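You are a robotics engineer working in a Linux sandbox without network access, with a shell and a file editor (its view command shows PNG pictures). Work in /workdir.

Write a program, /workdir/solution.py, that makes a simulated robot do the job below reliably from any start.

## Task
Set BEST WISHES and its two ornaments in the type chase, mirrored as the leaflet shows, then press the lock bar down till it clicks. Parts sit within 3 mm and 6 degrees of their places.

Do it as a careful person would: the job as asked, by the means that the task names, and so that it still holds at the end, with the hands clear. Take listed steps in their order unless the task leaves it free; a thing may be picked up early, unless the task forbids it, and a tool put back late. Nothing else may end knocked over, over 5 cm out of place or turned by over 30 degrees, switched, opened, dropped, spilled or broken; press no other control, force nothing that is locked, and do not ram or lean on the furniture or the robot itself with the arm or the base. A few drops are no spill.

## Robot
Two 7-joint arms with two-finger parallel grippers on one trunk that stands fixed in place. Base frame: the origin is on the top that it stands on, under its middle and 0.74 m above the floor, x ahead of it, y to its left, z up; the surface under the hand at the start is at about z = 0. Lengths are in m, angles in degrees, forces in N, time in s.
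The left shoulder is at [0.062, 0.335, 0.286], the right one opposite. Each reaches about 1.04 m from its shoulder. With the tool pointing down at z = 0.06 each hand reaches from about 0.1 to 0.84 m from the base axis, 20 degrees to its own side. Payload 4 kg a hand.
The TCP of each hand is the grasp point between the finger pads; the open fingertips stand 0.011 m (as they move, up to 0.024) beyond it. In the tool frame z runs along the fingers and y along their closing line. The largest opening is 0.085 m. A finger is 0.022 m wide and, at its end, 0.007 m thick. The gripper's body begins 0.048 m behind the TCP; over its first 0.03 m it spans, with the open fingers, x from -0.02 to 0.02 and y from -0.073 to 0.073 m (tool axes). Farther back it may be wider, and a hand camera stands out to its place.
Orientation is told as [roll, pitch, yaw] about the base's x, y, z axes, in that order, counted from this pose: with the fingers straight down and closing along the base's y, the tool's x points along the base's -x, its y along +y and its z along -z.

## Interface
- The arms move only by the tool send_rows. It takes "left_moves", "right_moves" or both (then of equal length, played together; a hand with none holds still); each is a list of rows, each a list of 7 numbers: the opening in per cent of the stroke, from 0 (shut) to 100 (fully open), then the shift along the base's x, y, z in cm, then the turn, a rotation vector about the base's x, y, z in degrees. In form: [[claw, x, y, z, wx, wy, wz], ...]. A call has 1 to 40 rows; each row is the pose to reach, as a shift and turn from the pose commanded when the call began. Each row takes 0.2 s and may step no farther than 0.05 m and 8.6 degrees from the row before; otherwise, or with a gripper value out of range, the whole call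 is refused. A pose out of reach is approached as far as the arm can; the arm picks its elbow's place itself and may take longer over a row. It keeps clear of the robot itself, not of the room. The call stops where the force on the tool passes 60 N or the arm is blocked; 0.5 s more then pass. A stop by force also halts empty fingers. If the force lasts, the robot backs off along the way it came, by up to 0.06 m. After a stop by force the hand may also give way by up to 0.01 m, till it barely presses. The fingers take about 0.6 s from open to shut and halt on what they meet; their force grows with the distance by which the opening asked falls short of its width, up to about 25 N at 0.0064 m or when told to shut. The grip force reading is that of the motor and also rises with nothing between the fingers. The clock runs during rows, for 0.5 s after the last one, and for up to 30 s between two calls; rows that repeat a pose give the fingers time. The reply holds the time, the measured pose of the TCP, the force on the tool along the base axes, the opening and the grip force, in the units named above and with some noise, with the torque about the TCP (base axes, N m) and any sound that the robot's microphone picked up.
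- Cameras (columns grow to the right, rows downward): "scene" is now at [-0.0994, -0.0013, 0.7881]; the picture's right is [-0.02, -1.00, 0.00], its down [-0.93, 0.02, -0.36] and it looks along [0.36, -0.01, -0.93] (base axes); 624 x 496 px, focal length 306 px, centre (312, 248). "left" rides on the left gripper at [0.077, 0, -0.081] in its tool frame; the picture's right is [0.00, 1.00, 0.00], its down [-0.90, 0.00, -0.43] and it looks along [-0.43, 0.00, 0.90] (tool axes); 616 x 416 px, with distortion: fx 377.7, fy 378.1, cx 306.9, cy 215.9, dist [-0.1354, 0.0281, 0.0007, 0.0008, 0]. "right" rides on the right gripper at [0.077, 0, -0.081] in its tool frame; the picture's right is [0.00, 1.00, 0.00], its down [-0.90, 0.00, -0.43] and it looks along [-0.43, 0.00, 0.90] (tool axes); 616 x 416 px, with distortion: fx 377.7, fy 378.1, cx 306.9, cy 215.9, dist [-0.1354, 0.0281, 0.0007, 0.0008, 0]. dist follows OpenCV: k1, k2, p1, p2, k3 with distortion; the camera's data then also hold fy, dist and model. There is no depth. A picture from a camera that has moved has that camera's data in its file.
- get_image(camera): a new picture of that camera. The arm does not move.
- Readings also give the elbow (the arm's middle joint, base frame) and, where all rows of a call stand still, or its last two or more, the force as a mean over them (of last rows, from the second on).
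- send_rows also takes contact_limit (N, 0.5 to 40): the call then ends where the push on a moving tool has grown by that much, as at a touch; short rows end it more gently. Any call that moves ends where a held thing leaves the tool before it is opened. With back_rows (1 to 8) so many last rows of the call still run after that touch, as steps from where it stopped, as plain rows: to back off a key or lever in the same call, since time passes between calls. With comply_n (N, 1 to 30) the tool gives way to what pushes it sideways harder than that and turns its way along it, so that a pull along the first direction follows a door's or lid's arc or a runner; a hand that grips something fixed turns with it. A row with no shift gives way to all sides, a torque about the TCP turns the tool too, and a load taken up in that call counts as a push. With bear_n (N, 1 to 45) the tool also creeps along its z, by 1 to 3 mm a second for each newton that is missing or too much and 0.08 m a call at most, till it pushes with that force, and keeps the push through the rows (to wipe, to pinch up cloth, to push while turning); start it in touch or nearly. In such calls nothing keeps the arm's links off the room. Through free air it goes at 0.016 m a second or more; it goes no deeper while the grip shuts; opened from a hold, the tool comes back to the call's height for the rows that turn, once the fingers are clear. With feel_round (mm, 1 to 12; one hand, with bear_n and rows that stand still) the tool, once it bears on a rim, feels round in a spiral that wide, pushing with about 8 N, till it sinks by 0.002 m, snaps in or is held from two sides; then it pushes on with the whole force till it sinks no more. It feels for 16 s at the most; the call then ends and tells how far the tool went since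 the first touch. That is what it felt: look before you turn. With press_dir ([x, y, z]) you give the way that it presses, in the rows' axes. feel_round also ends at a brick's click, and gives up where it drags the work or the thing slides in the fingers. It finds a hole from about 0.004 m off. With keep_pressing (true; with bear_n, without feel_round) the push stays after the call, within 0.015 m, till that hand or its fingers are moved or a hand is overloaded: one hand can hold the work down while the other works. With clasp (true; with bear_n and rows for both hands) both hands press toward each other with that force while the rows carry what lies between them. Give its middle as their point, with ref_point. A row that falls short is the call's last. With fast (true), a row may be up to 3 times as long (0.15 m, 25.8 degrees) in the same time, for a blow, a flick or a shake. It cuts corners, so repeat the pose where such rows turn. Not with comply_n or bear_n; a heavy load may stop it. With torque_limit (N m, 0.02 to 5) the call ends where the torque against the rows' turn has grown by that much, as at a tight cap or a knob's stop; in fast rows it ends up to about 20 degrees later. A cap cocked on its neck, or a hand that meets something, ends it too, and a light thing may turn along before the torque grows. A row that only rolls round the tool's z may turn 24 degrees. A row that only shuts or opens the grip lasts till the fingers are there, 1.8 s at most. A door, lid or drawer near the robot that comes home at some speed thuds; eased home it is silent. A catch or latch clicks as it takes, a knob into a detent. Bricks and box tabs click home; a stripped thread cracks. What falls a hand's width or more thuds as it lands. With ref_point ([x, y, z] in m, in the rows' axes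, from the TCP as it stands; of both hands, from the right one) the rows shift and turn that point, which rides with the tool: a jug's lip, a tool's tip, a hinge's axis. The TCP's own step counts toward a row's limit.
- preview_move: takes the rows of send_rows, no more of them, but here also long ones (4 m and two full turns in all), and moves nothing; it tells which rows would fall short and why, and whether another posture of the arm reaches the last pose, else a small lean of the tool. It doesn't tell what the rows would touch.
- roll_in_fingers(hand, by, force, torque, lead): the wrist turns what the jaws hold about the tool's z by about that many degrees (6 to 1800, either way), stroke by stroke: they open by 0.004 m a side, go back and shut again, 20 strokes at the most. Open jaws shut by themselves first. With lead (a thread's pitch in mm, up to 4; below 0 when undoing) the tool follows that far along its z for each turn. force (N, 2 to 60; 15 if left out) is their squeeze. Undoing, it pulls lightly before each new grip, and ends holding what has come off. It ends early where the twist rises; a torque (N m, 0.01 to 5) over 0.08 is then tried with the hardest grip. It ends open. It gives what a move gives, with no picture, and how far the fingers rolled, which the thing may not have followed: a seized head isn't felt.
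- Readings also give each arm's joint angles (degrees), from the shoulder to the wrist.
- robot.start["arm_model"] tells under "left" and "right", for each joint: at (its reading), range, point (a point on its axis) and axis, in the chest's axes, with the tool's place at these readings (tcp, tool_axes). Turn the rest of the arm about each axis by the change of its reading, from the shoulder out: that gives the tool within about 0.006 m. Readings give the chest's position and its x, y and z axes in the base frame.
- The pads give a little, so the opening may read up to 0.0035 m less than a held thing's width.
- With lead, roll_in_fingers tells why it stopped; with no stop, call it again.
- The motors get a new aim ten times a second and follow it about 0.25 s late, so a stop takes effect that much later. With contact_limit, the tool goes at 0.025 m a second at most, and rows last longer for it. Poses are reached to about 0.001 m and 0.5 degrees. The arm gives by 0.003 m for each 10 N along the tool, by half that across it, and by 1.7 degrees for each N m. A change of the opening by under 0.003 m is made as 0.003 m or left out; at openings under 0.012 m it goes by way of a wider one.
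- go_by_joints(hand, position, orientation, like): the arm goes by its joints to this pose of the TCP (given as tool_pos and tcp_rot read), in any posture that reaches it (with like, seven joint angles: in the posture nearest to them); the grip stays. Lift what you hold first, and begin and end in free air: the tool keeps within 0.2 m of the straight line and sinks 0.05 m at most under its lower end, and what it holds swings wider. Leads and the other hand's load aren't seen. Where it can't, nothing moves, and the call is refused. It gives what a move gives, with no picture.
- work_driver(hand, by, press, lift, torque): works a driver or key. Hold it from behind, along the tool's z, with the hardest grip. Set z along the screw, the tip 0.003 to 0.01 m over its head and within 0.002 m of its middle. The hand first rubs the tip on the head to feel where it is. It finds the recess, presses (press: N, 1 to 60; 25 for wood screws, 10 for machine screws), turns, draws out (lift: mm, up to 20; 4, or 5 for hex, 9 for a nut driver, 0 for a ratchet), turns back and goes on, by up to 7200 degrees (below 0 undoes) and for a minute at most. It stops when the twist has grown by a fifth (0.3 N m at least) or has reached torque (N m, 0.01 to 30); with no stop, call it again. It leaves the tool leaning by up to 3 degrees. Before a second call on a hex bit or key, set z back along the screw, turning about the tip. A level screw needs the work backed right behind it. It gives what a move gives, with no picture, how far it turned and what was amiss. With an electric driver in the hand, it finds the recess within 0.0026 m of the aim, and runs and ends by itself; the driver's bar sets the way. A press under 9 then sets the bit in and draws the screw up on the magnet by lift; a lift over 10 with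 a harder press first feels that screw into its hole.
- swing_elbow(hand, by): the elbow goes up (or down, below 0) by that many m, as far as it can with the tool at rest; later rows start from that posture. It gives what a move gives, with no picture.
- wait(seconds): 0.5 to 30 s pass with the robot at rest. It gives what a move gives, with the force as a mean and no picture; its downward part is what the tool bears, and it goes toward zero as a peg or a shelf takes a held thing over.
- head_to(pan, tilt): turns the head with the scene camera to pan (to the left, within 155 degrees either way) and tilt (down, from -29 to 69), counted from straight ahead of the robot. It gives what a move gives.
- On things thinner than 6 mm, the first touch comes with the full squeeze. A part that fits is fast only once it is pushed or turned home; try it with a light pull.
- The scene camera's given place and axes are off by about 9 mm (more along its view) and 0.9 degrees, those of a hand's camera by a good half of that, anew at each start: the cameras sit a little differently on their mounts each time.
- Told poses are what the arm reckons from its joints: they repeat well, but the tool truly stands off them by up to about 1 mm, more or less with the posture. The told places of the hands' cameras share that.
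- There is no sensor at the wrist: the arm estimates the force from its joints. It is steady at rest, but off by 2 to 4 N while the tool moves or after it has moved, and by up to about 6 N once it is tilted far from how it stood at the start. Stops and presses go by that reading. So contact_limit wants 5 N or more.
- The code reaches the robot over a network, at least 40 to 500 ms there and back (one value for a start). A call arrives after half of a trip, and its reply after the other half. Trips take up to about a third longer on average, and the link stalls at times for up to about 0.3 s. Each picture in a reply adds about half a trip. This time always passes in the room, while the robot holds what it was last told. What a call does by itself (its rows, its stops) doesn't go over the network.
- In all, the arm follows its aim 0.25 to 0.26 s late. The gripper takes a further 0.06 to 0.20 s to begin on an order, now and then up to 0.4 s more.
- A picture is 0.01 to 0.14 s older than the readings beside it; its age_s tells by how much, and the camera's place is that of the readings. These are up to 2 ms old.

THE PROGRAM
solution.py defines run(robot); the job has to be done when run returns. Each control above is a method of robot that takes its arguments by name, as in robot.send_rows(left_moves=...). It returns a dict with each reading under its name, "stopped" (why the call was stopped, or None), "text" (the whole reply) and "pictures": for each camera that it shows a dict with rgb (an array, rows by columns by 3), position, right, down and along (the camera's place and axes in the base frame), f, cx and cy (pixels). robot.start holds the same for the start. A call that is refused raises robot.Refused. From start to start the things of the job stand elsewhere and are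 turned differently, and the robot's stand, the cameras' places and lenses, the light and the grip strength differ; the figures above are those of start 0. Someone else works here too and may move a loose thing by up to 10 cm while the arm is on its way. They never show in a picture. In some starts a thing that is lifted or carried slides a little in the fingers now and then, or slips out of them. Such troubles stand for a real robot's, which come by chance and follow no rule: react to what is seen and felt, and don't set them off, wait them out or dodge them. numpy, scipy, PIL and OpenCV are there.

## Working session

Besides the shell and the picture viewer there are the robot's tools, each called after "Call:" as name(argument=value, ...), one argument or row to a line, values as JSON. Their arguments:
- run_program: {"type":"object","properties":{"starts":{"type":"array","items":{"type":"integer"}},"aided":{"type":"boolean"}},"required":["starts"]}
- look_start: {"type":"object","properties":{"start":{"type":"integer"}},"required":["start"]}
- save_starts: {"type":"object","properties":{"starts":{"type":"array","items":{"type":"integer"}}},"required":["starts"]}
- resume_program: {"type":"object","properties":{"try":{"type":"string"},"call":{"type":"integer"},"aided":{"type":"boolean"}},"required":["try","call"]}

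Start 0 reads:
time: 0.0
left_tool_pos: [0.4559, 0.0595, 0.2444]
left_tcp_rot: [0.0, 0.0, 0.0]
left_wrist_force: [0.0, 0.0, 0.0]
left_ft_torque: [0.0, 0.0, 0.0]
left_gripper_width: 0.0853
left_grasp_force: 0.0
left_joint angles: [20.0, 28.0, -22.3, 83.8, 10.9, 70.3, 136.5]
left_elbow: [0.246, 0.2689, 0.6593]
right_tool_pos: [0.4371, -0.4023, 0.3505]
right_tcp_rot: [0.0, 0.0, 0.0]
right_wrist_force: [0.0, 0.0, 0.0]
right_ft_torque: [0.0, 0.0, 0.0]
right_gripper_width: 0.0853
right_grasp_force: 0.1
right_joint angles: [35.2, 13.8, 59.7, 88.9, -11.9, 84.2, -155.0]
right_elbow: [0.1511, -0.2761, 0.693]
chest position: [-0.0001, 0.0, 0.2859]
chest axes: [[1.0, 0.0, 0.0], [0.0, 1.0, 0.0], [0.0, 0.0, 1.0]]
head pan, tilt: [-1.3, 68.8]
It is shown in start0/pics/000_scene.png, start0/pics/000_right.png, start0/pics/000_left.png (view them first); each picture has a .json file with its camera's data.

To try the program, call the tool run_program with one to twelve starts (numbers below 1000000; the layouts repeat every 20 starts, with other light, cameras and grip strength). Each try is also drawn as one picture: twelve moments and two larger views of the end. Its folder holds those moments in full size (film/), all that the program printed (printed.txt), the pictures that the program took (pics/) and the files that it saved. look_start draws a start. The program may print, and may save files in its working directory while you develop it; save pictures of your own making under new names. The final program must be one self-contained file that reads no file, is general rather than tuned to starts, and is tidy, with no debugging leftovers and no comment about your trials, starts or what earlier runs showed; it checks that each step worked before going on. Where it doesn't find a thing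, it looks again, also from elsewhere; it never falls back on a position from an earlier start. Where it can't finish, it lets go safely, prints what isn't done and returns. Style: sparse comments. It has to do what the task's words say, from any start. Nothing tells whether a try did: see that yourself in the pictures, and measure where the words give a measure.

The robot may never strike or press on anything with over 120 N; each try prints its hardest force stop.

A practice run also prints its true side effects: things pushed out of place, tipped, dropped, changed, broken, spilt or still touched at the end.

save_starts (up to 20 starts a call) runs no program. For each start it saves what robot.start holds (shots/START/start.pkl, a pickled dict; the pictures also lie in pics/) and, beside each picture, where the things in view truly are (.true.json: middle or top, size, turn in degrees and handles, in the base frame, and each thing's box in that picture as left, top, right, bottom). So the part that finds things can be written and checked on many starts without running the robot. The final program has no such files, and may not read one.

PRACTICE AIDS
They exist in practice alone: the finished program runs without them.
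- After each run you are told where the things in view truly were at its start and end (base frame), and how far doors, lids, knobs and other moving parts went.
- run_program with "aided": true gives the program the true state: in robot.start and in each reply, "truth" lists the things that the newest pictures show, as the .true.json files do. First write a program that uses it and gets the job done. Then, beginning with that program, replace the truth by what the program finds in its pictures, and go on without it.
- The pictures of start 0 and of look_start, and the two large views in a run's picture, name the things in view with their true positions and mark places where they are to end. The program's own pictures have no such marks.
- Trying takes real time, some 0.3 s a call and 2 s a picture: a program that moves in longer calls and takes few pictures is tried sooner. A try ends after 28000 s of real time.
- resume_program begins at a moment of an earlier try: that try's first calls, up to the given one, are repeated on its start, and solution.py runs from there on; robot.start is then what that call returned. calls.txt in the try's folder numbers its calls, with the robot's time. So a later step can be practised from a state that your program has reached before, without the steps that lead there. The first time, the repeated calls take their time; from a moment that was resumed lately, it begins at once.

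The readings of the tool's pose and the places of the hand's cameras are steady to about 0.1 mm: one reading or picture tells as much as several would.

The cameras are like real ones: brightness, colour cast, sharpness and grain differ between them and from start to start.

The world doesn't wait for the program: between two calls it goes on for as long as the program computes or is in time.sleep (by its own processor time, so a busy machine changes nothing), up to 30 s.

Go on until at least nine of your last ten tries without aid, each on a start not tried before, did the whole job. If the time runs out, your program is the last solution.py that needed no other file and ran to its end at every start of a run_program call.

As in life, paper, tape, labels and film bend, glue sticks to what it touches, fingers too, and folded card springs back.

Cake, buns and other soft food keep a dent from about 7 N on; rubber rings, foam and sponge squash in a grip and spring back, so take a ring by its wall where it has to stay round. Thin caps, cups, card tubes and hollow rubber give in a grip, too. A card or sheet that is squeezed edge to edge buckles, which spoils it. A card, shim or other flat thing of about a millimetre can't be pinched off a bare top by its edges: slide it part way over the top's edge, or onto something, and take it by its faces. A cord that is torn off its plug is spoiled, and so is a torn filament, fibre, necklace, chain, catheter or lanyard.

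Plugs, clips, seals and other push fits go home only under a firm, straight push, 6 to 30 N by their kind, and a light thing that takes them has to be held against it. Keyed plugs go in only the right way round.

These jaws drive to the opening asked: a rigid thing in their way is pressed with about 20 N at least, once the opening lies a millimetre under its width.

```bash
cd /workdir; ls -laR . | head -50; for f in start0/pics/*.json; do echo $f; cat $f; echo; done; nproc; free -g; python3 -c "import cv2, scipy, numpy; print(cv2.__version__, scipy.__version__, numpy.__version__)"
```

```text
.:
total 16
drwxr-xr-x  4 agent agent 4096 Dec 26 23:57 .
drwxr-xr-x 22 root  root  4096 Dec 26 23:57 ..
drwxr-xr-x  2 agent agent 4096 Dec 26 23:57 pics
drwxr-xr-x  3 agent agent 4096 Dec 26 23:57 start0

./pics:
total 8
drwxr-xr-x 2 agent agent 4096 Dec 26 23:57 .
drwxr-xr-x 4 agent agent 4096 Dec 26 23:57 ..

./start0:
total 12
drwxr-xr-x 3 agent agent 4096 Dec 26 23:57 .
drwxr-xr-x 4 agent agent 4096 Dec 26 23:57 ..
drwxr-xr-x 2 agent agent 4096 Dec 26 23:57 pics

./start0/pics:
total 1164
drwxr-xr-x 2 agent agent   4096 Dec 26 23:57 .
drwxr-xr-x 3 agent agent   4096 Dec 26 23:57 ..
-rw-r--r-- 1 agent agent    275 Jan  1  1970 000_left.json
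-rw-r--r-- 1 agent agent 362608 Jan  1  1970 000_left.png
-rw-r--r-- 1 agent agent    276 Jan  1  1970 000_right.json
-rw-r--r-- 1 agent agent 338311 Jan  1  1970 000_right.png
-rw-r--r-- 1 agent agent    199 Jan  1  1970 000_scene.json
-rw-r--r-- 1 agent agent 466807 Jan  1  1970 000_scene.png
start0/pics/000_left.json
{"position": [0.3795, 0.0603, 0.3255], "right": [0.0017, 1.0, -0.0005], "down": [0.9026, -0.0013, 0.4304], "along": [0.4304, -0.0011, -0.9026], "f": 377.7, "cx": 306.9, "cy": 215.9, "fy": 378.1, "dist": [-0.1354, 0.0281, 0.0007, 0.0008, 0], "model": "radial", "age_s": 0.032}
start0/pics/000_right.json
{"position": [0.3605, -0.4001, 0.4318], "right": [0.0006, 1.0, -0.0001], "down": [0.9027, -0.0005, 0.4302], "along": [0.4302, -0.0003, -0.9027], "f": 377.7, "cx": 306.9, "cy": 215.9, "fy": 378.1, "dist": [-0.1354, 0.0281, 0.0007, 0.0008, 0], "model": "radial", "age_s": 0.038}
start0/pics/000_scene.json
{"position": [-0.0994, -0.0013, 0.7881], "right": [-0.0221, -0.9998, 0.0], "down": [-0.9318, 0.0206, -0.3624], "along": [0.3623, -0.008, -0.932], "f": 306.4, "cx": 312.0, "cy": 248.0, "age_s": 0.046}
2
               total        used        free      shared  buff/cache   available
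Mem:               3           0           3           0           0           3
Swap:              0           0           0
4.12.0 1.16.1 2.3.5
```

View /workdir/start0/pics/000_scene.png

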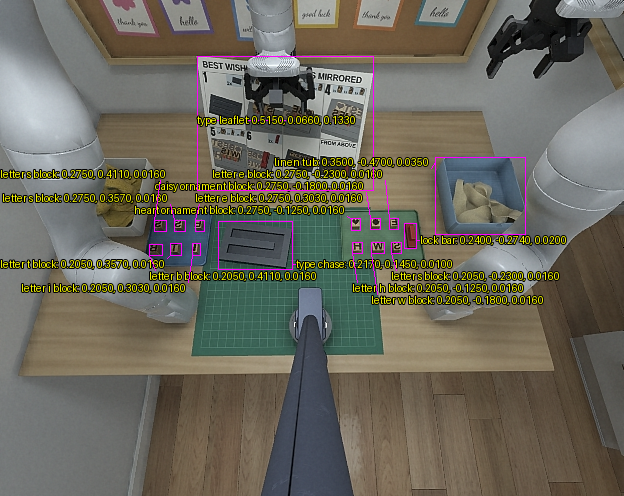

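View /workdir/start0/pics/000_left.png

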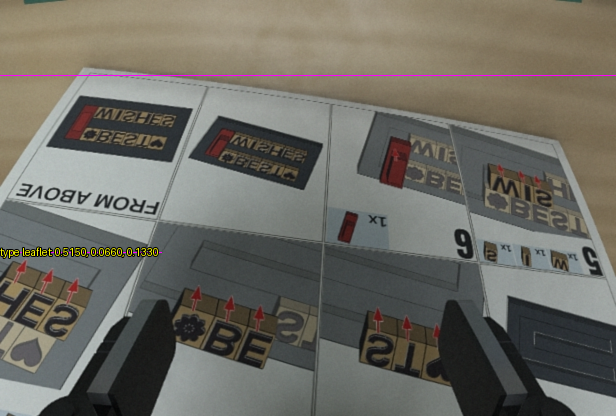

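View /workdir/start0/pics/000_right.png

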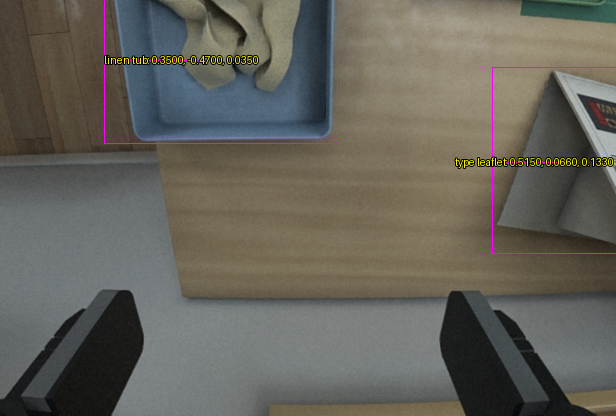

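Call:
save_starts(
  starts=[0,1,2,3,4,5,6,7,8,9,10,11,12,13,14,15,16,17,18,19],
)

```text
shots/0: start.pkl, pics/000_scene.true.json, pics/000_right.true.json, pics/000_left.true.json
shots/1: start.pkl, pics/000_scene.true.json, pics/000_right.true.json, pics/000_left.true.json
shots/2: start.pkl, pics/000_scene.true.json, pics/000_right.true.json, pics/000_left.true.json
shots/3: start.pkl, pics/000_scene.true.json, pics/000_right.true.json, pics/000_left.true.json
shots/4: start.pkl, pics/000_scene.true.json, pics/000_right.true.json, pics/000_left.true.json
shots/5: start.pkl, pics/000_scene.true.json, pics/000_right.true.json, pics/000_left.true.json
shots/6: start.pkl, pics/000_scene.true.json, pics/000_right.true.json, pics/000_left.true.json
shots/7: start.pkl, pics/000_scene.true.json, pics/000_right.true.json, pics/000_left.true.json
shots/8: start.pkl, pics/000_scene.true.json, pics/000_right.true.json, pics/000_left.true.json
shots/9: start.pkl, pics/000_scene.true.json, pics/000_right.true.json, pics/000_left.true.json
shots/10: start.pkl, pics/000_scene.true.json, pics/000_right.true.json, pics/000_left.true.json
shots/11: start.pkl, pics/000_scene.true.json, pics/000_right.true.json, pics/000_left.true.json
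shots/12: start.pkl, pics/000_scene.true.json, pics/000_right.true.json, pics/000_left.true.json
shots/13: start.pkl, pics/000_scene.true.json, pics/000_right.true.json, pics/000_left.true.json
shots/14: start.pkl, pics/000_scene.true.json, pics/000_right.true.json, pics/000_left.true.json
shots/15: start.pkl, pics/000_scene.true.json, pics/000_right.true.json, pics/000_left.true.json
shots/16: start.pkl, pics/000_scene.true.json, pics/000_right.true.json, pics/000_left.true.json
shots/17: start.pkl, pics/000_scene.true.json, pics/000_right.true.json, pics/000_left.true.json
shots/18: start.pkl, pics/000_scene.true.json, pics/000_right.true.json, pics/000_left.true.json
shots/19: start.pkl, pics/000_scene.true.json, pics/000_right.true.json, pics/000_left.true.json
```

Call:
look_start(
  start=1,
)

```text
time: 0.0
left_tool_pos: [0.5431, 0.0044, 0.3041]
left_tcp_rot: [0.0, 0.0, -0.1]
left_wrist_force: [0.0, 0.0, 0.0]
left_ft_torque: [0.0, 0.0, 0.0]
left_gripper_width: 0.085
left_grasp_force: 0.1
left_joint angles: [27.1, 40.7, -16.8, 49.3, 10.8, 91.2, 140.4]
left_elbow: [0.3059, 0.2111, 0.6058]
right_tool_pos: [0.4065, -0.4533, 0.3322]
right_tcp_rot: [0.0, 0.0, 0.0]
right_wrist_force: [0.0, 0.0, 0.0]
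right_ft_torque: [0.0, 0.0, 0.0]
right_gripper_width: 0.085
right_grasp_force: 0.0
right_joint angles: [23.3, 10.0, 51.9, 94.3, -8.0, 79.6, -150.4]
right_elbow: [0.1347, -0.3061, 0.6989]
chest position: [0.0001, -0.0001, 0.2859]
chest axes: [[1.0, -0.0004, 0.0], [0.0004, 1.0, 0.0], [0.0, 0.0, 1.0]]
head pan, tilt: [-1.2, 60.4]
pictures: runs/002_start1/pics/000_scene.png, runs/002_start1/pics/000_right.png, runs/002_start1/pics/000_left.png
```

```bash
cd /workdir; ls shots/0 shots/0/pics; cat shots/0/pics/000_scene.true.json; echo; python3 -c "
import pickle
d=pickle.load(open('shots/0/start.pkl','rb'))
for k,v in d.items():
    if k=='pictures':
        for c,p in v.items(): print(c,{a:(b if a!='rgb' else b.shape) for a,b in p.items()})
    else: print(k,repr(v))
"
```

```text
shots/0:
pics
start.pkl

shots/0/pics:
000_left.json
000_left.png
000_left.true.json
000_right.json
000_right.png
000_right.true.json
000_scene.json
000_scene.png
000_scene.true.json
{"time_s": 0.0, "things": [{"name": "type chase", "centre": [0.217, 0.145, 0.01], "size": [0.18, 0.11, 0.02], "yaw": -98.0, "tilt": 0, "foot_top_z": [0.0, 0.02], "box": [218, 221, 292, 269]}, {"name": "heart ornament block", "centre": [0.275, -0.125, 0.016], "size": [0.022, 0.025, 0.023], "yaw": -90.0, "tilt": 0, "foot_top_z": [0.004, 0.027], "box": [351, 218, 360, 230]}, {"name": "letter t block", "centre": [0.205, 0.357, 0.016], "size": [0.018, 0.025, 0.023], "yaw": -90.0, "tilt": 0, "foot_top_z": [0.004, 0.027], "box": [170, 243, 181, 255]}, {"name": "letter s block", "centre": [0.205, -0.23, 0.016], "size": [0.019, 0.025, 0.023], "yaw": -90.0, "tilt": 0, "foot_top_z": [0.004, 0.027], "box": [391, 242, 401, 253]}, {"name": "letter e block", "centre": [0.275, 0.303, 0.016], "size": [0.018, 0.025, 0.023], "yaw": -90.0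, "tilt": 0, "foot_top_z": [0.004, 0.027], "box": [195, 220, 204, 231]}, {"name": "letter b block", "centre": [0.205, 0.411, 0.016], "size": [0.02, 0.025, 0.023], "yaw": -90.0, "tilt": 0, "foot_top_z": [0.004, 0.027], "box": [149, 244, 162, 255]}, {"name": "daisy ornament block", "centre": [0.275, -0.18, 0.016], "size": [0.022, 0.025, 0.023], "yaw": -90.0, "tilt": 0, "foot_top_z": [0.004, 0.027], "box": [370, 218, 380, 229]}, {"name": "letter s block", "centre": [0.275, 0.357, 0.016], "size": [0.019, 0.025, 0.023], "yaw": -90.0, "tilt": 0, "foot_top_z": [0.004, 0.027], "box": [174, 220, 185, 231]}, {"name": "letter e block", "centre": [0.275, -0.23, 0.016], "size": [0.018, 0.025, 0.023], "yaw": -90.0, "tilt": 0, "foot_top_z": [0.004, 0.027], "box": [389, 218, 398, 229]}, {"name": "letter h block", "centre": [0.205, -0.125, 0.016], "size": [0.022, 0.025, 0.023], "yaw": -90.0, "tilt": 0, "foot_top_z": [0.004, 0.027], "box": [352, 242, 362, 253]}, {"name": "letter s block", "centre": [0.275, 0.411, 0.016], "size": [0.019, 0.025, 0.023], "yaw": -90.0, "tilt": 0, "foot_top_z": [0.004, 0.027], "box": [154, 220, 166, 231]}, {"name": "letter i block", "centre": [0.205, 0.303, 0.016], "size": [0.013, 0.025, 0.023], "yaw": -90.0, "tilt": 0, "foot_top_z": [0.004, 0.027], "box": [192, 243, 200, 255]}, {"name": "letter w block", "centre": [0.205, -0.18, 0.016], "size": [0.029, 0.025, 0.023], "yaw": -90.0, "tilt": 0, "foot_top_z": [0.004, 0.027], "box": [371, 242, 384, 253]}, {"name": "lock bar", "centre": [0.24, -0.274, 0.02], "size": [0.022, 0.071, 0.032], "yaw": -90.0, "tilt": 0, "foot_top_z": [0.004, 0.036], "box": [404, 223, 416, 248]}, {"name": "type leaflet", "centre": [0.515, 0.066, 0.133], "size": [0.42, 0.193, 0.265], "yaw": -98.0, "tilt": 0, "foot_top_z": [0.0, 0.265], "box":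 [197, 56, 373, 190]}, {"name": "linen tub", "centre": [0.35, -0.47, 0.035], "size": [0.19, 0.21, 0.07], "yaw": -90.0, "tilt": 0, "foot_top_z": [0.0, 0.07], "box": [435, 157, 525, 234]}]}
stopped None
text 'time: 0.0\nleft_tool_pos: [0.4559, 0.0595, 0.2444]\nleft_tcp_rot: [0.0, 0.0, 0.0]\nleft_wrist_force: [0.0, 0.0, 0.0]\nleft_ft_torque: [0.0, 0.0, 0.0]\nleft_gripper_width: 0.0853\nleft_grasp_force: 0.0\nleft_joint angles: [20.0, 28.0, -22.3, 83.8, 10.9, 70.3, 136.5]\nleft_elbow: [0.246, 0.2689, 0.6593]\nright_tool_pos: [0.4371, -0.4023, 0.3505]\nright_tcp_rot: [0.0, 0.0, 0.0]\nright_wrist_force: [0.0, 0.0, 0.0]\nright_ft_torque: [0.0, 0.0, 0.0]\nright_gripper_width: 0.0853\nright_grasp_force: 0.1\nright_joint angles: [35.2, 13.8, 59.7, 88.9, -11.9, 84.2, -155.0]\nright_elbow: [0.1511, -0.2761, 0.693]\nchest position: [-0.0001, 0.0, 0.2859]\nchest axes: [[1.0, 0.0, 0.0], [0.0, 1.0, 0.0], [0.0, 0.0, 1.0]]\nhead pan, tilt: [-1.3, 68.8]'
time 0.0
left_tool_pos [0.4559, 0.0595, 0.2444]
left_tcp_rot [0.0, 0.0, 0.0]
left_wrist_force [0.0, 0.0, 0.0]
left_ft_torque [0.0, 0.0, 0.0]
left_gripper_width 0.0853
left_grasp_force 0.0
left_joint angles [20.0, 28.0, -22.3, 83.8, 10.9, 70.3, 136.5]
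left_elbow [0.246, 0.2689, 0.6593]
right_tool_pos [0.4371, -0.4023, 0.3505]
right_tcp_rot [0.0, 0.0, 0.0]
right_wrist_force [0.0, 0.0, 0.0]
right_ft_torque [0.0, 0.0, 0.0]
right_gripper_width 0.0853
right_grasp_force 0.1
right_joint angles [35.2, 13.8, 59.7, 88.9, -11.9, 84.2, -155.0]
right_elbow [0.1511, -0.2761, 0.693]
chest position [-0.0001, 0.0, 0.2859]
chest axes [[1.0, 0.0, 0.0], [0.0, 1.0, 0.0], [0.0, 0.0, 1.0]]
head pan, tilt [-1.3, 68.8]
scene {'position': array([-0.0994, -0.0013,  0.7881]), 'right': array([-0.0221, -0.9998,  0.    ]), 'down': array([-0.9318,  0.0206, -0.3624]), 'along': array([ 0.3623, -0.008 , -0.932 ]), 'f': 306.4, 'cx': 312.0, 'cy': 248.0, 'age_s': 0.046, 'rgb': (496, 624, 3)}
right {'position': array([ 0.3605, -0.4001,  0.4318]), 'right': array([ 6.e-04,  1.e+00, -1.e-04]), 'down': array([ 9.027e-01, -5.000e-04,  4.302e-01]), 'along': array([ 4.302e-01, -3.000e-04, -9.027e-01]), 'f': 377.7, 'cx': 306.9, 'cy': 215.9, 'fy': 378.1, 'dist': array([-0.1354,  0.0281,  0.0007,  0.0008,  0.    ]), 'model': 'radial', 'age_s': 0.038, 'rgb': (416, 616, 3)}
left {'position': array([0.3795, 0.0603, 0.3255]), 'right': array([ 1.7e-03,  1.0e+00, -5.0e-04]), 'down': array([ 0.9026, -0.0013,  0.4304]), 'along': array([ 0.4304, -0.0011, -0.9026]), 'f': 377.7, 'cx': 306.9, 'cy': 215.9, 'fy': 378.1, 'dist': array([-0.1354,  0.0281,  0.0007,  0.0008,  0.    ]), 'model': 'radial', 'age_s': 0.032, 'rgb': (416, 616, 3)}
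arm_model {'left': {'at': [19.95, 27.98, -22.3, 83.8, 10.89, 70.33, 136.46], 'range': [[-175.0, 175.0], [-126.0, 126.0], [-175.0, 175.0], [2.0, 145.0], [-175.0, 175.0], [-117.0, 117.0], [-175.0, 175.0]], 'point': [[0.06, 0.33, -0.1283], [0.0618, 0.3351, 0.0], [0.1568, 0.3074, 0.1858], [0.2455, 0.2689, 0.3727], [0.3838, 0.1288, 0.3038], [0.4559, 0.0599, 0.2682], [0.4558, 0.0597, 0.1007]], 'axis': [[0.0, 0.0, -1.0], [0.3413, 0.94, 0.0], [0.441, -0.1601, 0.8831], [0.6307, 0.7553, -0.178], [0.6824, -0.6491, -0.3362], [0.6892, 0.7246, -0.0002], [0.0002, -0.0005, -1.0]], 'slides': [False, False, False, False, False, False, False], 'tcp': [0.4559, 0.0596, -0.0413], 'tool_axes': [[-1.0, 0.0004, -0.0002], [0.0004, 1.0, -0.0005], [0.0002, -0.0005, -1.0]]}, 'right': {'at': [35.21, 13.78, 59.72, 88.92, -11.93, 84.16, -154.96], 'range': [[-175.0, 175.0], [-126.0, 126.0], [-175.0, 175.0], [2.0, 145.0], [-175.0, 175.0], [-117.0, 117.0], [-175.0, 175.0]], 'point': [[0.06, -0.33, -0.1283], [0.0631, -0.3344, 0.0], [0.1077, -0.3107, 0.2044], [0.1512, -0.2761, 0.4074], [0.3416, -0.3581, 0.3849], [0.4372, -0.4025, 0.3741], [0.4372, -0.4023, 0.2066]], 'axis': [[0.0, 0.0, 1.0], [-0.5766, 0.817, 0.0], [-0.1946, -0.1373, -0.9712], [0.3946, 0.8955, -0.2057], [-0.9015, 0.4206, 0.1017], [0.4228, 0.9062, 0.0], [0.0, 0.0, 1.0]], 'slides': [False, False, False, False, False, False, False], 'tcp': [0.4372, -0.4023, 0.0646], 'tool_axes': [[-1.0, -0.0004, 0.0], [-0.0004, 1.0, 0.0], [0.0, 0.0, -1.0]]}}
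```

View /workdir/runs/002_start1/pics/000_scene.png

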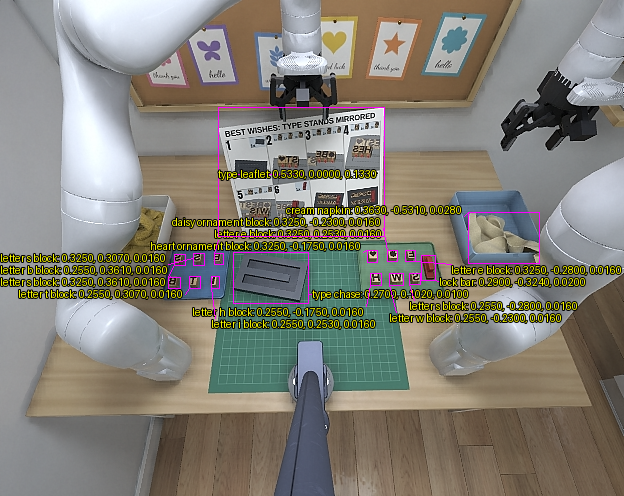

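```bash
cd /workdir; python3 -c "
import json,glob
for s in range(20):
    th={}
    L=[]
    for c in ['scene','left','right']:
        for t in json.load(open(f'shots/{s}/pics/000_{c}.true.json'))['things']:
            k=(t['name'],tuple(t['centre']))
            th[k]=t
    print('== start',s)
    out=[]
    for k,t in sorted(th.items(),key=lambda kv:(-kv[0][1][1])):
        out.append('%s(%.3f,%.3f,%.0f)'%(t['name'].replace('letter ','').replace(' block','').replace(' ornament','').replace('type ',''),t['centre'][0],t['centre'][1],t['yaw']))
    print(' '.join(out))
"
python3 -c "
import cv2,numpy as np
for g in range(2):
    ims=[cv2.imread(f'/workdir/shots/{s}/pics/000_scene.png')[40:400,60:564] for s in range(g*10,g*10+9)]
    cv2.imwrite(f'/workdir/pics/m{g}.png',np.vstack([np.hstack(ims[i*3:i*3+3]) for i in range(3)]))
"
```

```text
== start 0
b(0.205,0.411,-90) s(0.275,0.411,-90) t(0.205,0.357,-90) s(0.275,0.357,-90) e(0.275,0.303,-90) i(0.205,0.303,-90) chase(0.217,0.145,-98) leaflet(0.515,0.066,-98) heart(0.275,-0.125,-90) h(0.205,-0.125,-90) daisy(0.275,-0.180,-90) w(0.205,-0.180,-90) s(0.205,-0.230,-90) e(0.275,-0.230,-90) lock bar(0.240,-0.274,-90) linen tub(0.350,-0.470,-90)
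== start 1Traceback (most recent call last):
  File "<string>", line 13, in <module>
    out.append('%s(%.3f,%.3f,%.0f)'%(t['name'].replace('letter ','').replace(' block','').replace(' ornament','').replace('type ',''),t['centre'][0],t['centre'][1],t['yaw']))
                                                                                                                                                                    ~^^^^^^^
KeyError: 'yaw'
```

View /workdir/pics/m0.png

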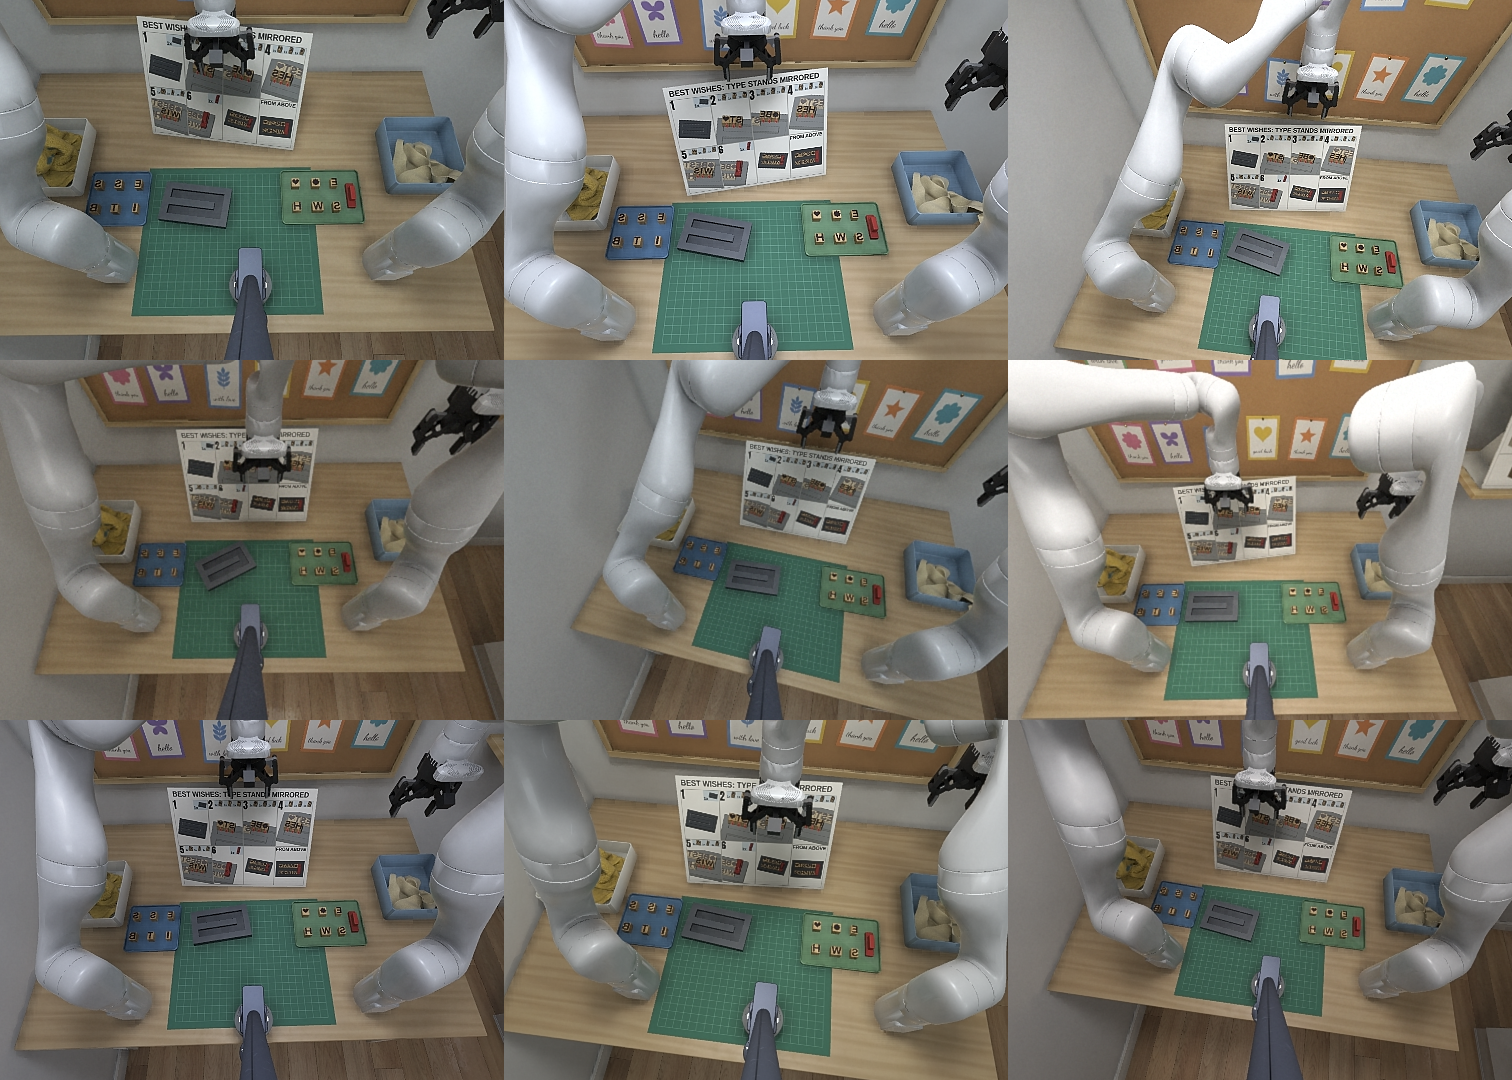

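```bash
cd /workdir; python3 -c "
import json,glob,pickle
for s in range(20):
    th={}
    L=[]
    for c in ['scene','left','right']:
        for t in json.load(open(f'shots/{s}/pics/000_{c}.true.json'))['things']:
            k=(t['name'],tuple(t['centre']))
            th[k]=t
    d=pickle.load(open(f'shots/{s}/start.pkl','rb'))
    print('== start',s, d['left_tool_pos'],d['right_tool_pos'],d['head pan, tilt'],d['pictures']['scene']['f'],d['pictures']['left']['f'],d['pictures']['right']['f'],d['pictures']['left']['rgb'].shape,d['pictures']['scene']['rgb'].shape)
    out=[]
    for k,t in sorted(th.items(),key=lambda kv:(-kv[0][1][1])):
        if 'napkin' in t['name']: continue
        out.append('%s(%.0f,%.0f,%.0f,%.0f)'%(t['name'].replace('letter ','').replace(' block','').replace(' ornament','').replace('type ',''),t['centre'][0]*1e3,t['centre'][1]*1e3,t['centre'][2]*1e3,t.get('yaw',999)))
    print(' '.join(out))
"

```

```text
== start 0 [0.4559, 0.0595, 0.2444] [0.4371, -0.4023, 0.3505] [-1.3, 68.8] 306.4 377.7 377.7 (416, 616, 3) (496, 624, 3)
b(205,411,16,-90) s(275,411,16,-90) t(205,357,16,-90) s(275,357,16,-90) e(275,303,16,-90) i(205,303,16,-90) chase(217,145,10,-98) leaflet(515,66,133,-98) heart(275,-125,16,-90) h(205,-125,16,-90) daisy(275,-180,16,-90) w(205,-180,16,-90) s(205,-230,16,-90) e(275,-230,16,-90) lock bar(240,-274,20,-90) linen tub(350,-470,35,-90)
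== start 1 [0.5431, 0.0044, 0.3041] [0.4065, -0.4533, 0.3322] [-1.2, 60.4] 315.3 377.7 377.7 (416, 616, 3) (496, 624, 3)
b(255,361,16,-90) s(325,361,16,-90) t(255,307,16,-90) s(325,307,16,-90) e(325,253,16,-90) i(255,253,16,-90) chase(270,102,10,-102) leaflet(533,0,133,-81) heart(325,-175,16,-90) h(255,-175,16,-90) daisy(325,-230,16,-90) w(255,-230,16,-90) s(255,-280,16,-90) e(325,-280,16,-90) lock bar(290,-324,20,-90)
== start 2 [0.54, -0.0567, 0.3185] [0.4266, -0.5287, 0.318] [5.9, 59.1] 254.1 377.7 377.7 (416, 616, 3) (496, 624, 3)
b(205,311,16,-90) s(275,311,16,-90) t(205,257,16,-90) s(275,257,16,-90) e(275,203,16,-90) i(205,203,16,-90) chase(233,49,10,-104) leaflet(496,-28,133,-85) heart(275,-225,16,-90) h(205,-225,16,-90) daisy(275,-280,16,-90) w(205,-280,16,-90) s(205,-330,16,-90) e(275,-330,16,-90) lock bar(240,-374,20,-90) linen tub(350,-570,35,-90)
== start 3 [0.3747, -0.0323, 0.2636] [0.3831, -0.4434, 0.3465] [-0.7, 67.4] 250.9 377.7 377.7 (416, 616, 3) (496, 624, 3)
b(205,361,16,-90) s(275,361,16,-90) t(205,307,16,-90) s(275,307,16,-90) e(275,253,16,-90) i(205,253,16,-90) chase(233,84,10,-62) leaflet(505,5,133,-90) heart(275,-175,16,-90) h(205,-175,16,-90) daisy(275,-230,16,-90) w(205,-230,16,-90) s(205,-280,16,-90) e(275,-280,16,-90) lock bar(240,-324,20,-90)
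== start 4 [0.5434, -0.0258, 0.3373] [0.4284, -0.4712, 0.3426] [13.3, 62.6] 238.5 377.7 377.7 (416, 616, 3) (496, 624, 3)
b(255,361,16,-90) s(325,361,16,-90) t(255,307,16,-90) s(325,307,16,-90) e(325,253,16,-90) i(255,253,16,-90) chase(255,99,10,-86) leaflet(570,0,133,-89) heart(319,-174,16,-88) h(249,-177,16,-88) daisy(321,-229,16,-88) w(251,-232,16,-88) e(322,-279,16,-88) s(252,-281,16,-88) lock bar(289,-324,20,-88)
== start 5 [0.452, 0.0843, 0.2577] [0.4071, -0.3605, 0.2752] [-0.3, 58.6] 234.9 377.7 377.7 (416, 616, 3) (496, 624, 3)
b(205,411,16,-90) s(275,411,16,-90) t(205,357,16,-90) s(275,357,16,-90) e(275,303,16,-90) i(205,303,16,-90) chase(226,163,10,-90) leaflet(521,67,133,-83) heart(275,-125,16,-90) h(205,-125,16,-90) daisy(275,-180,16,-90) w(205,-180,16,-90) s(205,-230,16,-90) e(275,-230,16,-90) lock bar(240,-274,20,-90) linen tub(350,-470,35,-90)
== start 6 [0.5433, -0.004, 0.2844] [0.4791, -0.4265, 0.2693] [-1.2, 64.9] 273.2 377.7 377.7 (416, 616, 3) (496, 624, 3)
b(255,361,16,-90) s(325,361,16,-90) t(255,307,16,-90) s(325,307,16,-90) e(325,253,16,-90) i(255,253,16,-90) chase(293,94,10,-82) leaflet(534,16,133,-93) heart(325,-175,16,-90) h(255,-175,16,-90) daisy(325,-230,16,-90) w(255,-230,16,-90) s(255,-280,16,-90) e(325,-280,16,-90) lock bar(290,-324,20,-90) linen tub(400,-520,35,-90)
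== start 7 [0.3758, 0.0193, 0.2769] [0.5496, -0.4058, 0.2415] [7.5, 66.1] 303.9 377.7 377.7 (416, 616, 3) (496, 624, 3)
b(205,411,16,-90) s(275,411,16,-90) t(205,357,16,-90) s(275,357,16,-90) e(275,303,16,-90) i(205,303,16,-90) chase(242,158,10,-97) leaflet(490,74,133,-86) heart(275,-125,16,-90) h(205,-125,16,-90) daisy(275,-180,16,-90) w(205,-180,16,-90) s(205,-230,16,-90) e(275,-230,16,-90) lock bar(240,-274,20,-90) linen tub(350,-470,35,-90)
== start 8 [0.4509, 0.089, 0.2431] [0.4841, -0.4137, 0.3201] [7.7, 68.8] 242.7 377.7 377.7 (416, 616, 3) (496, 624, 3)
b(209,410,16,-93) s(279,407,16,-93) t(206,356,16,-93) s(276,353,16,-93) i(204,303,16,-93) e(274,299,16,-93) chase(205,155,10,-98) leaflet(501,41,133,-90) heart(275,-125,16,-90) h(205,-125,16,-90) daisy(275,-180,16,-90) w(205,-180,16,-90) s(205,-230,16,-90) e(275,-230,16,-90) lock bar(240,-274,20,-90) linen tub(350,-470,35,-90)
== start 9 [0.5392, 0.0712, 0.2882] [0.4242, -0.3398, 0.3095] [22.0, 63.6] 255.0 377.7 377.7 (416, 616, 3) (496, 624, 3)
b(205,411,16,-90) s(275,411,16,-90) t(205,357,16,-90) s(275,357,16,-90) e(275,303,16,-90) i(205,303,16,-90) chase(205,151,10,-72) leaflet(493,57,133,-89) heart(275,-125,16,-90) h(205,-125,16,-90) daisy(275,-180,16,-90) w(205,-180,16,-90) s(205,-230,16,-90) e(275,-230,16,-90) lock bar(240,-274,20,-90) linen tub(350,-470,35,-90)
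== start 10 [0.5386, 0.0731, 0.2847] [0.3726, -0.2693, 0.33] [-3.8, 68.8] 237.8 377.7 377.7 (416, 616, 3) (496, 624, 3)
s(269,410,16,-87) b(199,406,16,-87) s(272,356,16,-87) t(202,352,16,-87) e(274,302,16,-87) i(205,298,16,-87) chase(224,146,10,-101) leaflet(491,47,133,-83) heart(275,-125,16,-90) h(205,-125,16,-90) daisy(275,-180,16,-90) w(205,-180,16,-90) green tray(240,-195,6,-90) s(205,-230,16,-90) e(275,-230,16,-90) lock bar(240,-274,20,-90)
== start 11 [0.5434, 0.0113, 0.3137] [0.4824, -0.5095, 0.3409] [11.5, 68.1] 302.7 377.7 377.7 (416, 616, 3) (496, 624, 3)
b(255,361,16,-90) s(325,361,16,-90) t(255,307,16,-90) s(325,307,16,-90) e(325,253,16,-90) i(255,253,16,-90) chase(268,90,10,-82) leaflet(551,-6,133,-98) heart(325,-175,16,-90) h(255,-175,16,-90) daisy(325,-230,16,-90) w(255,-230,16,-90) s(255,-280,16,-90) e(325,-280,16,-90) lock bar(290,-324,20,-90) linen tub(400,-520,35,-90)
== start 12 [0.5392, 0.0651, 0.315] [0.4396, -0.3184, 0.2752] [-3.3, 68.8] 284.0 377.7 377.7 (416, 616, 3) (496, 624, 3)
b(205,411,16,-90) s(275,411,16,-90) t(205,357,16,-90) s(275,357,16,-90) e(275,303,16,-90) i(205,303,16,-90) chase(237,151,10,-97) leaflet(505,48,133,-75) heart(272,-123,16,-87) h(202,-127,16,-87) daisy(275,-178,16,-87) w(205,-181,16,-87) e(278,-227,16,-87) s(208,-231,16,-87) lock bar(245,-273,20,-87) linen tub(350,-470,35,-90)
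== start 13 [0.3752, -0.0284, 0.2731] [0.4495, -0.6033, 0.2896] [5.9, 64.2] 300.4 377.7 377.7 (416, 616, 3) (496, 624, 3)
b(204,356,16,-92) s(274,354,16,-92) t(202,302,16,-92) s(272,300,16,-92) i(201,248,16,-92) e(271,246,16,-92) chase(212,103,10,-86) leaflet(516,16,133,-86) heart(270,-178,16,-90) h(200,-179,16,-90) daisy(271,-233,16,-90) w(201,-234,16,-90) e(271,-283,16,-90) s(201,-284,16,-90) lock bar(237,-328,20,-90) linen tub(350,-520,35,-90)
== start 14 [0.5437, 0.0087, 0.3393] [0.4395, -0.4428, 0.2558] [11.1, 60.3] 323.6 377.7 377.7 (416, 616, 3) (496, 624, 3)
b(205,411,16,-90) s(275,411,16,-90) t(205,357,16,-90) s(275,357,16,-90) e(275,303,16,-90) i(205,303,16,-90) chase(227,138,10,-95) heart(275,-125,16,-90) h(205,-125,16,-90) daisy(275,-180,16,-90) w(205,-180,16,-90) s(205,-230,16,-90) e(275,-230,16,-90) lock bar(240,-274,20,-90) linen tub(350,-470,35,-90)
== start 15 [0.3762, 0.0058, 0.2418] [0.5105, -0.369, 0.2674] [3.9, 67.2] 302.7 377.7 377.7 (416, 616, 3) (496, 624, 3)
b(205,411,16,-90) s(275,411,16,-90) t(205,357,16,-90) s(275,357,16,-90) e(275,303,16,-90) i(205,303,16,-90) chase(220,146,10,-98) leaflet(515,59,133,-87) h(209,-126,16,-93) heart(278,-129,16,-93) w(206,-181,16,-93) daisy(276,-184,16,-93) s(203,-231,16,-93) e(273,-234,16,-93) lock bar(236,-276,20,-93) linen tub(350,-470,35,-90)
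== start 16 [0.376, -0.0183, 0.2656] [0.4624, -0.4533, 0.3147] [-1.9, 64.7] 296.9 377.7 377.7 (416, 616, 3) (496, 624, 3)
b(255,361,16,-90) s(325,361,16,-90) t(255,307,16,-90) s(325,307,16,-90) e(325,253,16,-90) i(255,253,16,-90) chase(263,99,10,-91) leaflet(553,-7,133,-102) h(260,-174,16,-91) heart(330,-176,16,-91) w(259,-229,16,-91) daisy(329,-231,16,-91) s(258,-279,16,-91) e(328,-281,16,-91) lock bar(291,-324,20,-91) linen tub(400,-520,35,-90)
== start 17 [0.539, 0.0695, 0.3079] [0.4205, -0.4106, 0.2685] [15.0, 65.0] 249.5 377.7 377.7 (416, 616, 3) (496, 624, 3)
b(205,411,16,-90) s(275,411,16,-90) t(205,357,16,-90) s(275,357,16,-90) e(275,303,16,-90) i(205,303,16,-90) chase(242,146,10,-94) leaflet(519,61,133,-80) heart(275,-125,16,-90) h(205,-125,16,-90) daisy(275,-180,16,-90) w(205,-180,16,-90) s(205,-230,16,-90) e(275,-230,16,-90) lock bar(240,-274,20,-90) linen tub(350,-470,35,-90)
== start 18 [0.3762, 0.0142, 0.2727] [0.4428, -0.4662, 0.3014] [-2.0, 64.8] 274.3 377.7 377.7 (416, 616, 3) (496, 624, 3)
b(255,361,16,-90) s(325,361,16,-90) t(255,307,16,-90) s(325,307,16,-90) e(325,253,16,-90) i(255,253,16,-90) chase(263,110,10,-95) leaflet(532,20,133,-101) heart(325,-175,16,-90) h(255,-175,16,-90) daisy(325,-230,16,-90) w(255,-230,16,-90) s(255,-280,16,-90) e(325,-280,16,-90) lock bar(290,-324,20,-90) linen tub(400,-520,35,-90)
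== start 19 [0.5431, -0.0216, 0.336] [0.4416, -0.445, 0.2714] [3.4, 61.1] 269.0 377.7 377.7 (416, 616, 3) (496, 624, 3)
b(255,361,16,-90) s(325,361,16,-90) t(255,307,16,-90) s(325,307,16,-90) e(325,253,16,-90) i(255,253,16,-90) chase(297,114,10,-87) leaflet(533,14,133,-93) heart(325,-175,16,-90) h(255,-175,16,-90) daisy(325,-230,16,-90) w(255,-230,16,-90) s(255,-280,16,-90) e(325,-280,16,-90) lock bar(290,-324,20,-90) linen tub(400,-520,35,-90)
```

```bash
mkdir -p /workdir/dev; cd /workdir; cat > dev/base.py <<'EOF'
import numpy as np, cv2, pickle
from scipy.spatial.transform import Rotation as Rot

class Arm:
    def __init__(s, robot, side):
        s.robot, s.side = robot, side
        s.r = robot.start
        s.claw = 100
    def pose(s):
        return np.array(s.r[s.side+'_tool_pos']), Rot.from_euler('xyz', s.r[s.side+'_tcp_rot'], degrees=True)
    def move(s, p, rpy=(0,0,0), claw=None, step=0.04, **kw):
        p0, R0 = s.pose()
        if claw is not None: s.claw = claw
        d = np.array(p)-p0
        w = (Rot.from_euler('xyz', rpy, degrees=True)*R0.inv()).as_rotvec(degrees=True)
        n = int(max(1, np.ceil(np.linalg.norm(d)/step), np.ceil(np.linalg.norm(w)/8)))
        rows = [[s.claw, *(d*100*k/n), *(w*k/n)] for k in range(1, n+1)]
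        rows.append(rows[-1])
        s.r = s.robot.send_rows(**{s.side+'_moves': [[float(x) for x in r] for r in rows]}, **kw)
        return s.r
EOF
cat dev/base.py > solution.py; cat >> solution.py <<'EOF'

def run(robot):
    T = {t['name']:t for t in robot.start['truth']} if isinstance(robot.start['truth'], list) else robot.start['truth']
    print(robot.start['truth'])
    L, R = Arm(robot,'left'), Arm(robot,'right')
    shots = []
    def shot(a, name):
        r = robot.get_image(camera=a.side)
        print(name, {k:v for k,v in r.items() if k not in ('pictures','text','truth')}, list(r['pictures']))
        shots.append((name, r))
    r = L.move([0.36,0.06,0.27]); print(r['text'], list(r.get('pictures',{})))
    for y in (0.17,0.06,-0.05):
        for z,x in ((0.27,0.42),(0.17,0.36)):
            L.move([x,y,z],(0,-25,0)); shot(L,'leaf')
    L.move([0.27,0.145,0.12],(0,0,-8)); shot(L,'chase')
    L.move([0.25,0.145,0.06],(0,0,-8)); shot(L,'chase')
    L.move([0.28,0.145,0.10],(0,25,-8)); shot(L,'chase')
    L.move([0.22,0.145,0.07],(0,0,82)); shot(L,'chase')
    L.move([0.22,0.145,0.07],(0,0,0));
    L.move([0.22,0.145,0.07],(0,0,-98)); shot(L,'chase')
    L.move([0.27,0.357,0.10],(0,0,0)); shot(L,'ltray')
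    L.move([0.30,0.357,0.10],(0,25,0)); shot(L,'ltray')
    R.move([0.27,-0.2,0.30],(0,0,0));
    R.move([0.27,-0.2,0.10],(0,0,0)); shot(R,'rtray')
    R.move([0.30,-0.2,0.10],(0,25,0)); shot(R,'rtray')
    R.move([0.24,-0.26,0.07],(0,0,0)); shot(R,'rtray')
    r = robot.get_image(camera='scene')
    pickle.dump(shots, open('shots.pkl','wb'))
EOF
```

```text
(no output)
```

Call:
run_program(
  starts=[0],
  aided=true,
)

```text
start 0: the program ran to its end; ended at 44 s after 36 calls; force stops 0; side effects: none; picture: runs/003_start0/film.png
truly, at the start (base frame, m): type chase middle [0.217, 0.145, 0.01], turned -98.0 degrees; heart ornament block middle [0.275, -0.125, 0.016], turned -90.0 degrees; letter t block middle [0.205, 0.357, 0.016], turned -90.0 degrees; letter s block middle [0.205, -0.23, 0.016], turned -90.0 degrees; letter e block middle [0.275, 0.303, 0.016], turned -90.0 degrees; letter b block middle [0.205, 0.411, 0.016], turned -90.0 degrees; daisy ornament block middle [0.275, -0.18, 0.016], turned -90.0 degrees; letter s block middle [0.275, 0.357, 0.016], turned -90.0 degrees; letter e block middle [0.275, -0.23, 0.016], turned -90.0 degrees; letter h block middle [0.205, -0.125, 0.016], turned -90.0 degrees; letter s block middle [0.275, 0.411, 0.016], turned -90.0 degrees; letter i block middle [0.205, 0.303, 0.016], turned -90.0 degrees; letter w block middle [0.205, -0.18, 0.016], turned -90.0 degrees; lock bar middle [0.24, -0.274, 0.02], turned -90.0 degrees; type leaflet middle [0.515, 0.066, 0.133], turned -98.0 degrees; linen tub middle [0.35, -0.47, 0.035], turned -90.0 degrees
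truly, at the end (base frame, m): type chase middle [0.217, 0.145, 0.01], turned -98.0 degrees; heart ornament block middle [0.275, -0.125, 0.016], turned -90.0 degrees; letter t block middle [0.205, 0.357, 0.016], turned -90.0 degrees; letter s block middle [0.205, -0.23, 0.016], turned -90.0 degrees; letter e block middle [0.275, 0.303, 0.016], turned -90.0 degrees; letter b block middle [0.205, 0.411, 0.016], turned -90.0 degrees; daisy ornament block middle [0.275, -0.18, 0.016], turned -90.0 degrees; letter s block middle [0.275, 0.357, 0.016], turned -90.0 degrees; letter e block middle [0.275, -0.23, 0.016], turned -90.0 degrees; letter h block middle [0.205, -0.125, 0.016], turned -90.0 degrees; letter s block middle [0.275, 0.411, 0.016], turned -90.0 degrees; letter i block middle [0.205, 0.303, 0.016], turned -90.0 degrees; letter w block middle [0.205, -0.18, 0.016], turned -90.0 degrees; lock bar middle [0.24, -0.274, 0.02], turned -90.0 degrees; green type tray middle [0.24, -0.195, 0.006], turned -90.0 degrees; blue type tray middle [0.24, 0.357, 0.006], turned -90.0 degrees
.205, -0.125, 0.016], 'size': [0.022, 0.025, 0.023], 'yaw': -90.0, 'tilt': 0, 'foot_top_z': [0.004, 0.027]}, {'name': 'letter s block', 'centre': [0.275, 0.411, 0.016], 'size': [0.019, 0.025, 0.023], 'yaw': -90.0, 'tilt': 0, 'foot_top_z': [0.004, 0.027]}, {'name': 'letter i block', 'centre': [0.205, 0.303, 0.016], 'size': [0.013, 0.025, 0.023], 'yaw': -90.0, 'tilt': 0, 'foot_top_z': [0.004, 0.027]}, {'name': 'letter w block', 'centre': [0.205, -0.18, 0.016], 'size': [0.029, 0.025, 0.023], 'yaw': -90.0, 'tilt': 0, 'foot_top_z': [0.004, 0.027]}, {'name': 'lock bar', 'centre': [0.24, -0.274, 0.02], 'size': [0.022, 0.071, 0.032], 'yaw': -90.0, 'tilt': 0, 'foot_top_z': [0.004, 0.036]}, {'name':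 'type leaflet', 'centre': [0.515, 0.066, 0.133], 'size': [0.42, 0.193, 0.265], 'yaw': -98.0, 'tilt': 0, 'foot_top_z': [0.0, 0.265]}, {'name': 'linen tub', 'centre': [0.35, -0.47, 0.035], 'size': [0.19, 0.21, 0.07], 'yaw': -90.0, 'tilt': 0, 'foot_top_z': [0.0, 0.07]}]
time: 1.4
left_tool_pos: [0.3597, 0.0606, 0.2701]
left_tcp_rot: [0.0, -0.1, 0.0]
left_wrist_force: [0.6, -0.2, -1.8]
left_ft_torque: [-0.07, -0.01, 0.28]
left_gripper_width: 0.0853
left_grasp_force: 0.2
left_joint angles: [22.3, 17.0, -25.7, 95.2, 7.9, 69.4, 130.3]
left_elbow: [0.1739, 0.2901, 0.689]
right_tool_pos: [0.4371, -0.4023, 0.3504]
right_tcp_rot: [0.0, 0.0, 0.0]
right_wrist_force: [0.0, 0.1, -0.1]
right_ft_torque: [0.0, 0.0, -0.02]
right_gripper_width: 0.0853
right_grasp_force: 0.0
right_joint angles: [35.2, 13.8, 59.7, 88.9, -11.9, 84.2, -155.0]
right_elbow: [0.1511, -0.2761, 0.693]
left joints allow a turn about the tool's z of: [100.0, -360.0]
chest position: [-0.0001, 0.0, 0.2859]
chest axes: [[1.0, 0.0, 0.0], [0.0, 1.0, 0.0], [0.0, 0.0, 1.0]]
head pan, tilt: [-1.3, 68.8] []
leaf {'stopped': None, 'taken': ''} ['left']
leaf {'stopped': None, 'taken': ''} ['left']
leaf {'stopped': None, 'taken': ''} ['left']
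leaf {'stopped': None, 'taken': ''} ['left']
leaf {'stopped': None, 'taken': ''} ['left']
leaf {'stopped': None, 'taken': ''} ['left']
chase {'stopped': None, 'taken': ''} ['left']
chase {'stopped': None, 'taken': ''} ['left']
chase {'stopped': None, 'taken': ''} ['left']
chase {'stopped': None, 'taken': ''} ['left']
chase {'stopped': None, 'taken': ''} ['left']
ltray {'stopped': None, 'taken': ''} ['left']
ltray {'stopped': None, 'taken': ''} ['left']
rtray {'stopped': None, 'taken': ''} ['right']
rtray {'stopped': None, 'taken': ''} ['right']
rtray {'stopped': None, 'taken': ''} ['right']
```

```bash
cd /workdir; ls runs/003_start0 runs/003_start0/pics runs/003_start0/film; cat runs/003_start0/calls.txt | head -20
```

```text
runs/003_start0:
calls.txt
film
film.png
pics
printed.txt
shots.pkl
solution.py

runs/003_start0/film:
00_0s.png
01_5s.png
02_11s.png
03_11s.png
04_17s.png
05_22s.png
06_29s.png
07_34s.png
08_40s.png
09_40s.png
10_44s.png
11_44s.png

runs/003_start0/pics:
000_left.json
000_left.png
000_right.json
000_right.png
000_scene.json
000_scene.png
003_left.json
003_left.png
006_left.json
006_left.png
008_left.json
008_left.png
010_left.json
010_left.png
013_left.json
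013_left.png
015_left.json
015_left.png
017_left.json
017_left.png
020_left.json
020_left.png
022_left.json
022_left.png
025_left.json
025_left.png
029_left.json
029_left.png
031_left.json
031_left.png
034_left.json
034_left.png
038_right.json
038_right.png
040_right.json
040_right.png
042_right.json
042_right.png
043_scene.json
043_scene.png
1 1.4 s send_rows
2 3.1 s send_rows
3 3.2 s get_image
4 5.0 s send_rows
5 5.2 s get_image
6 7.1 s send_rows
7 7.2 s get_image
8 8.8 s send_rows
9 8.9 s get_image
10 10.9 s send_rows
11 11.1 s get_image
12 12.6 s send_rows
13 12.8 s get_image
14 14.9 s send_rows
15 15.1 s get_image
16 16.5 s send_rows
17 16.7 s get_image
18 18.4 s send_rows
19 18.6 s get_image
20 22.0 s send_rows
```

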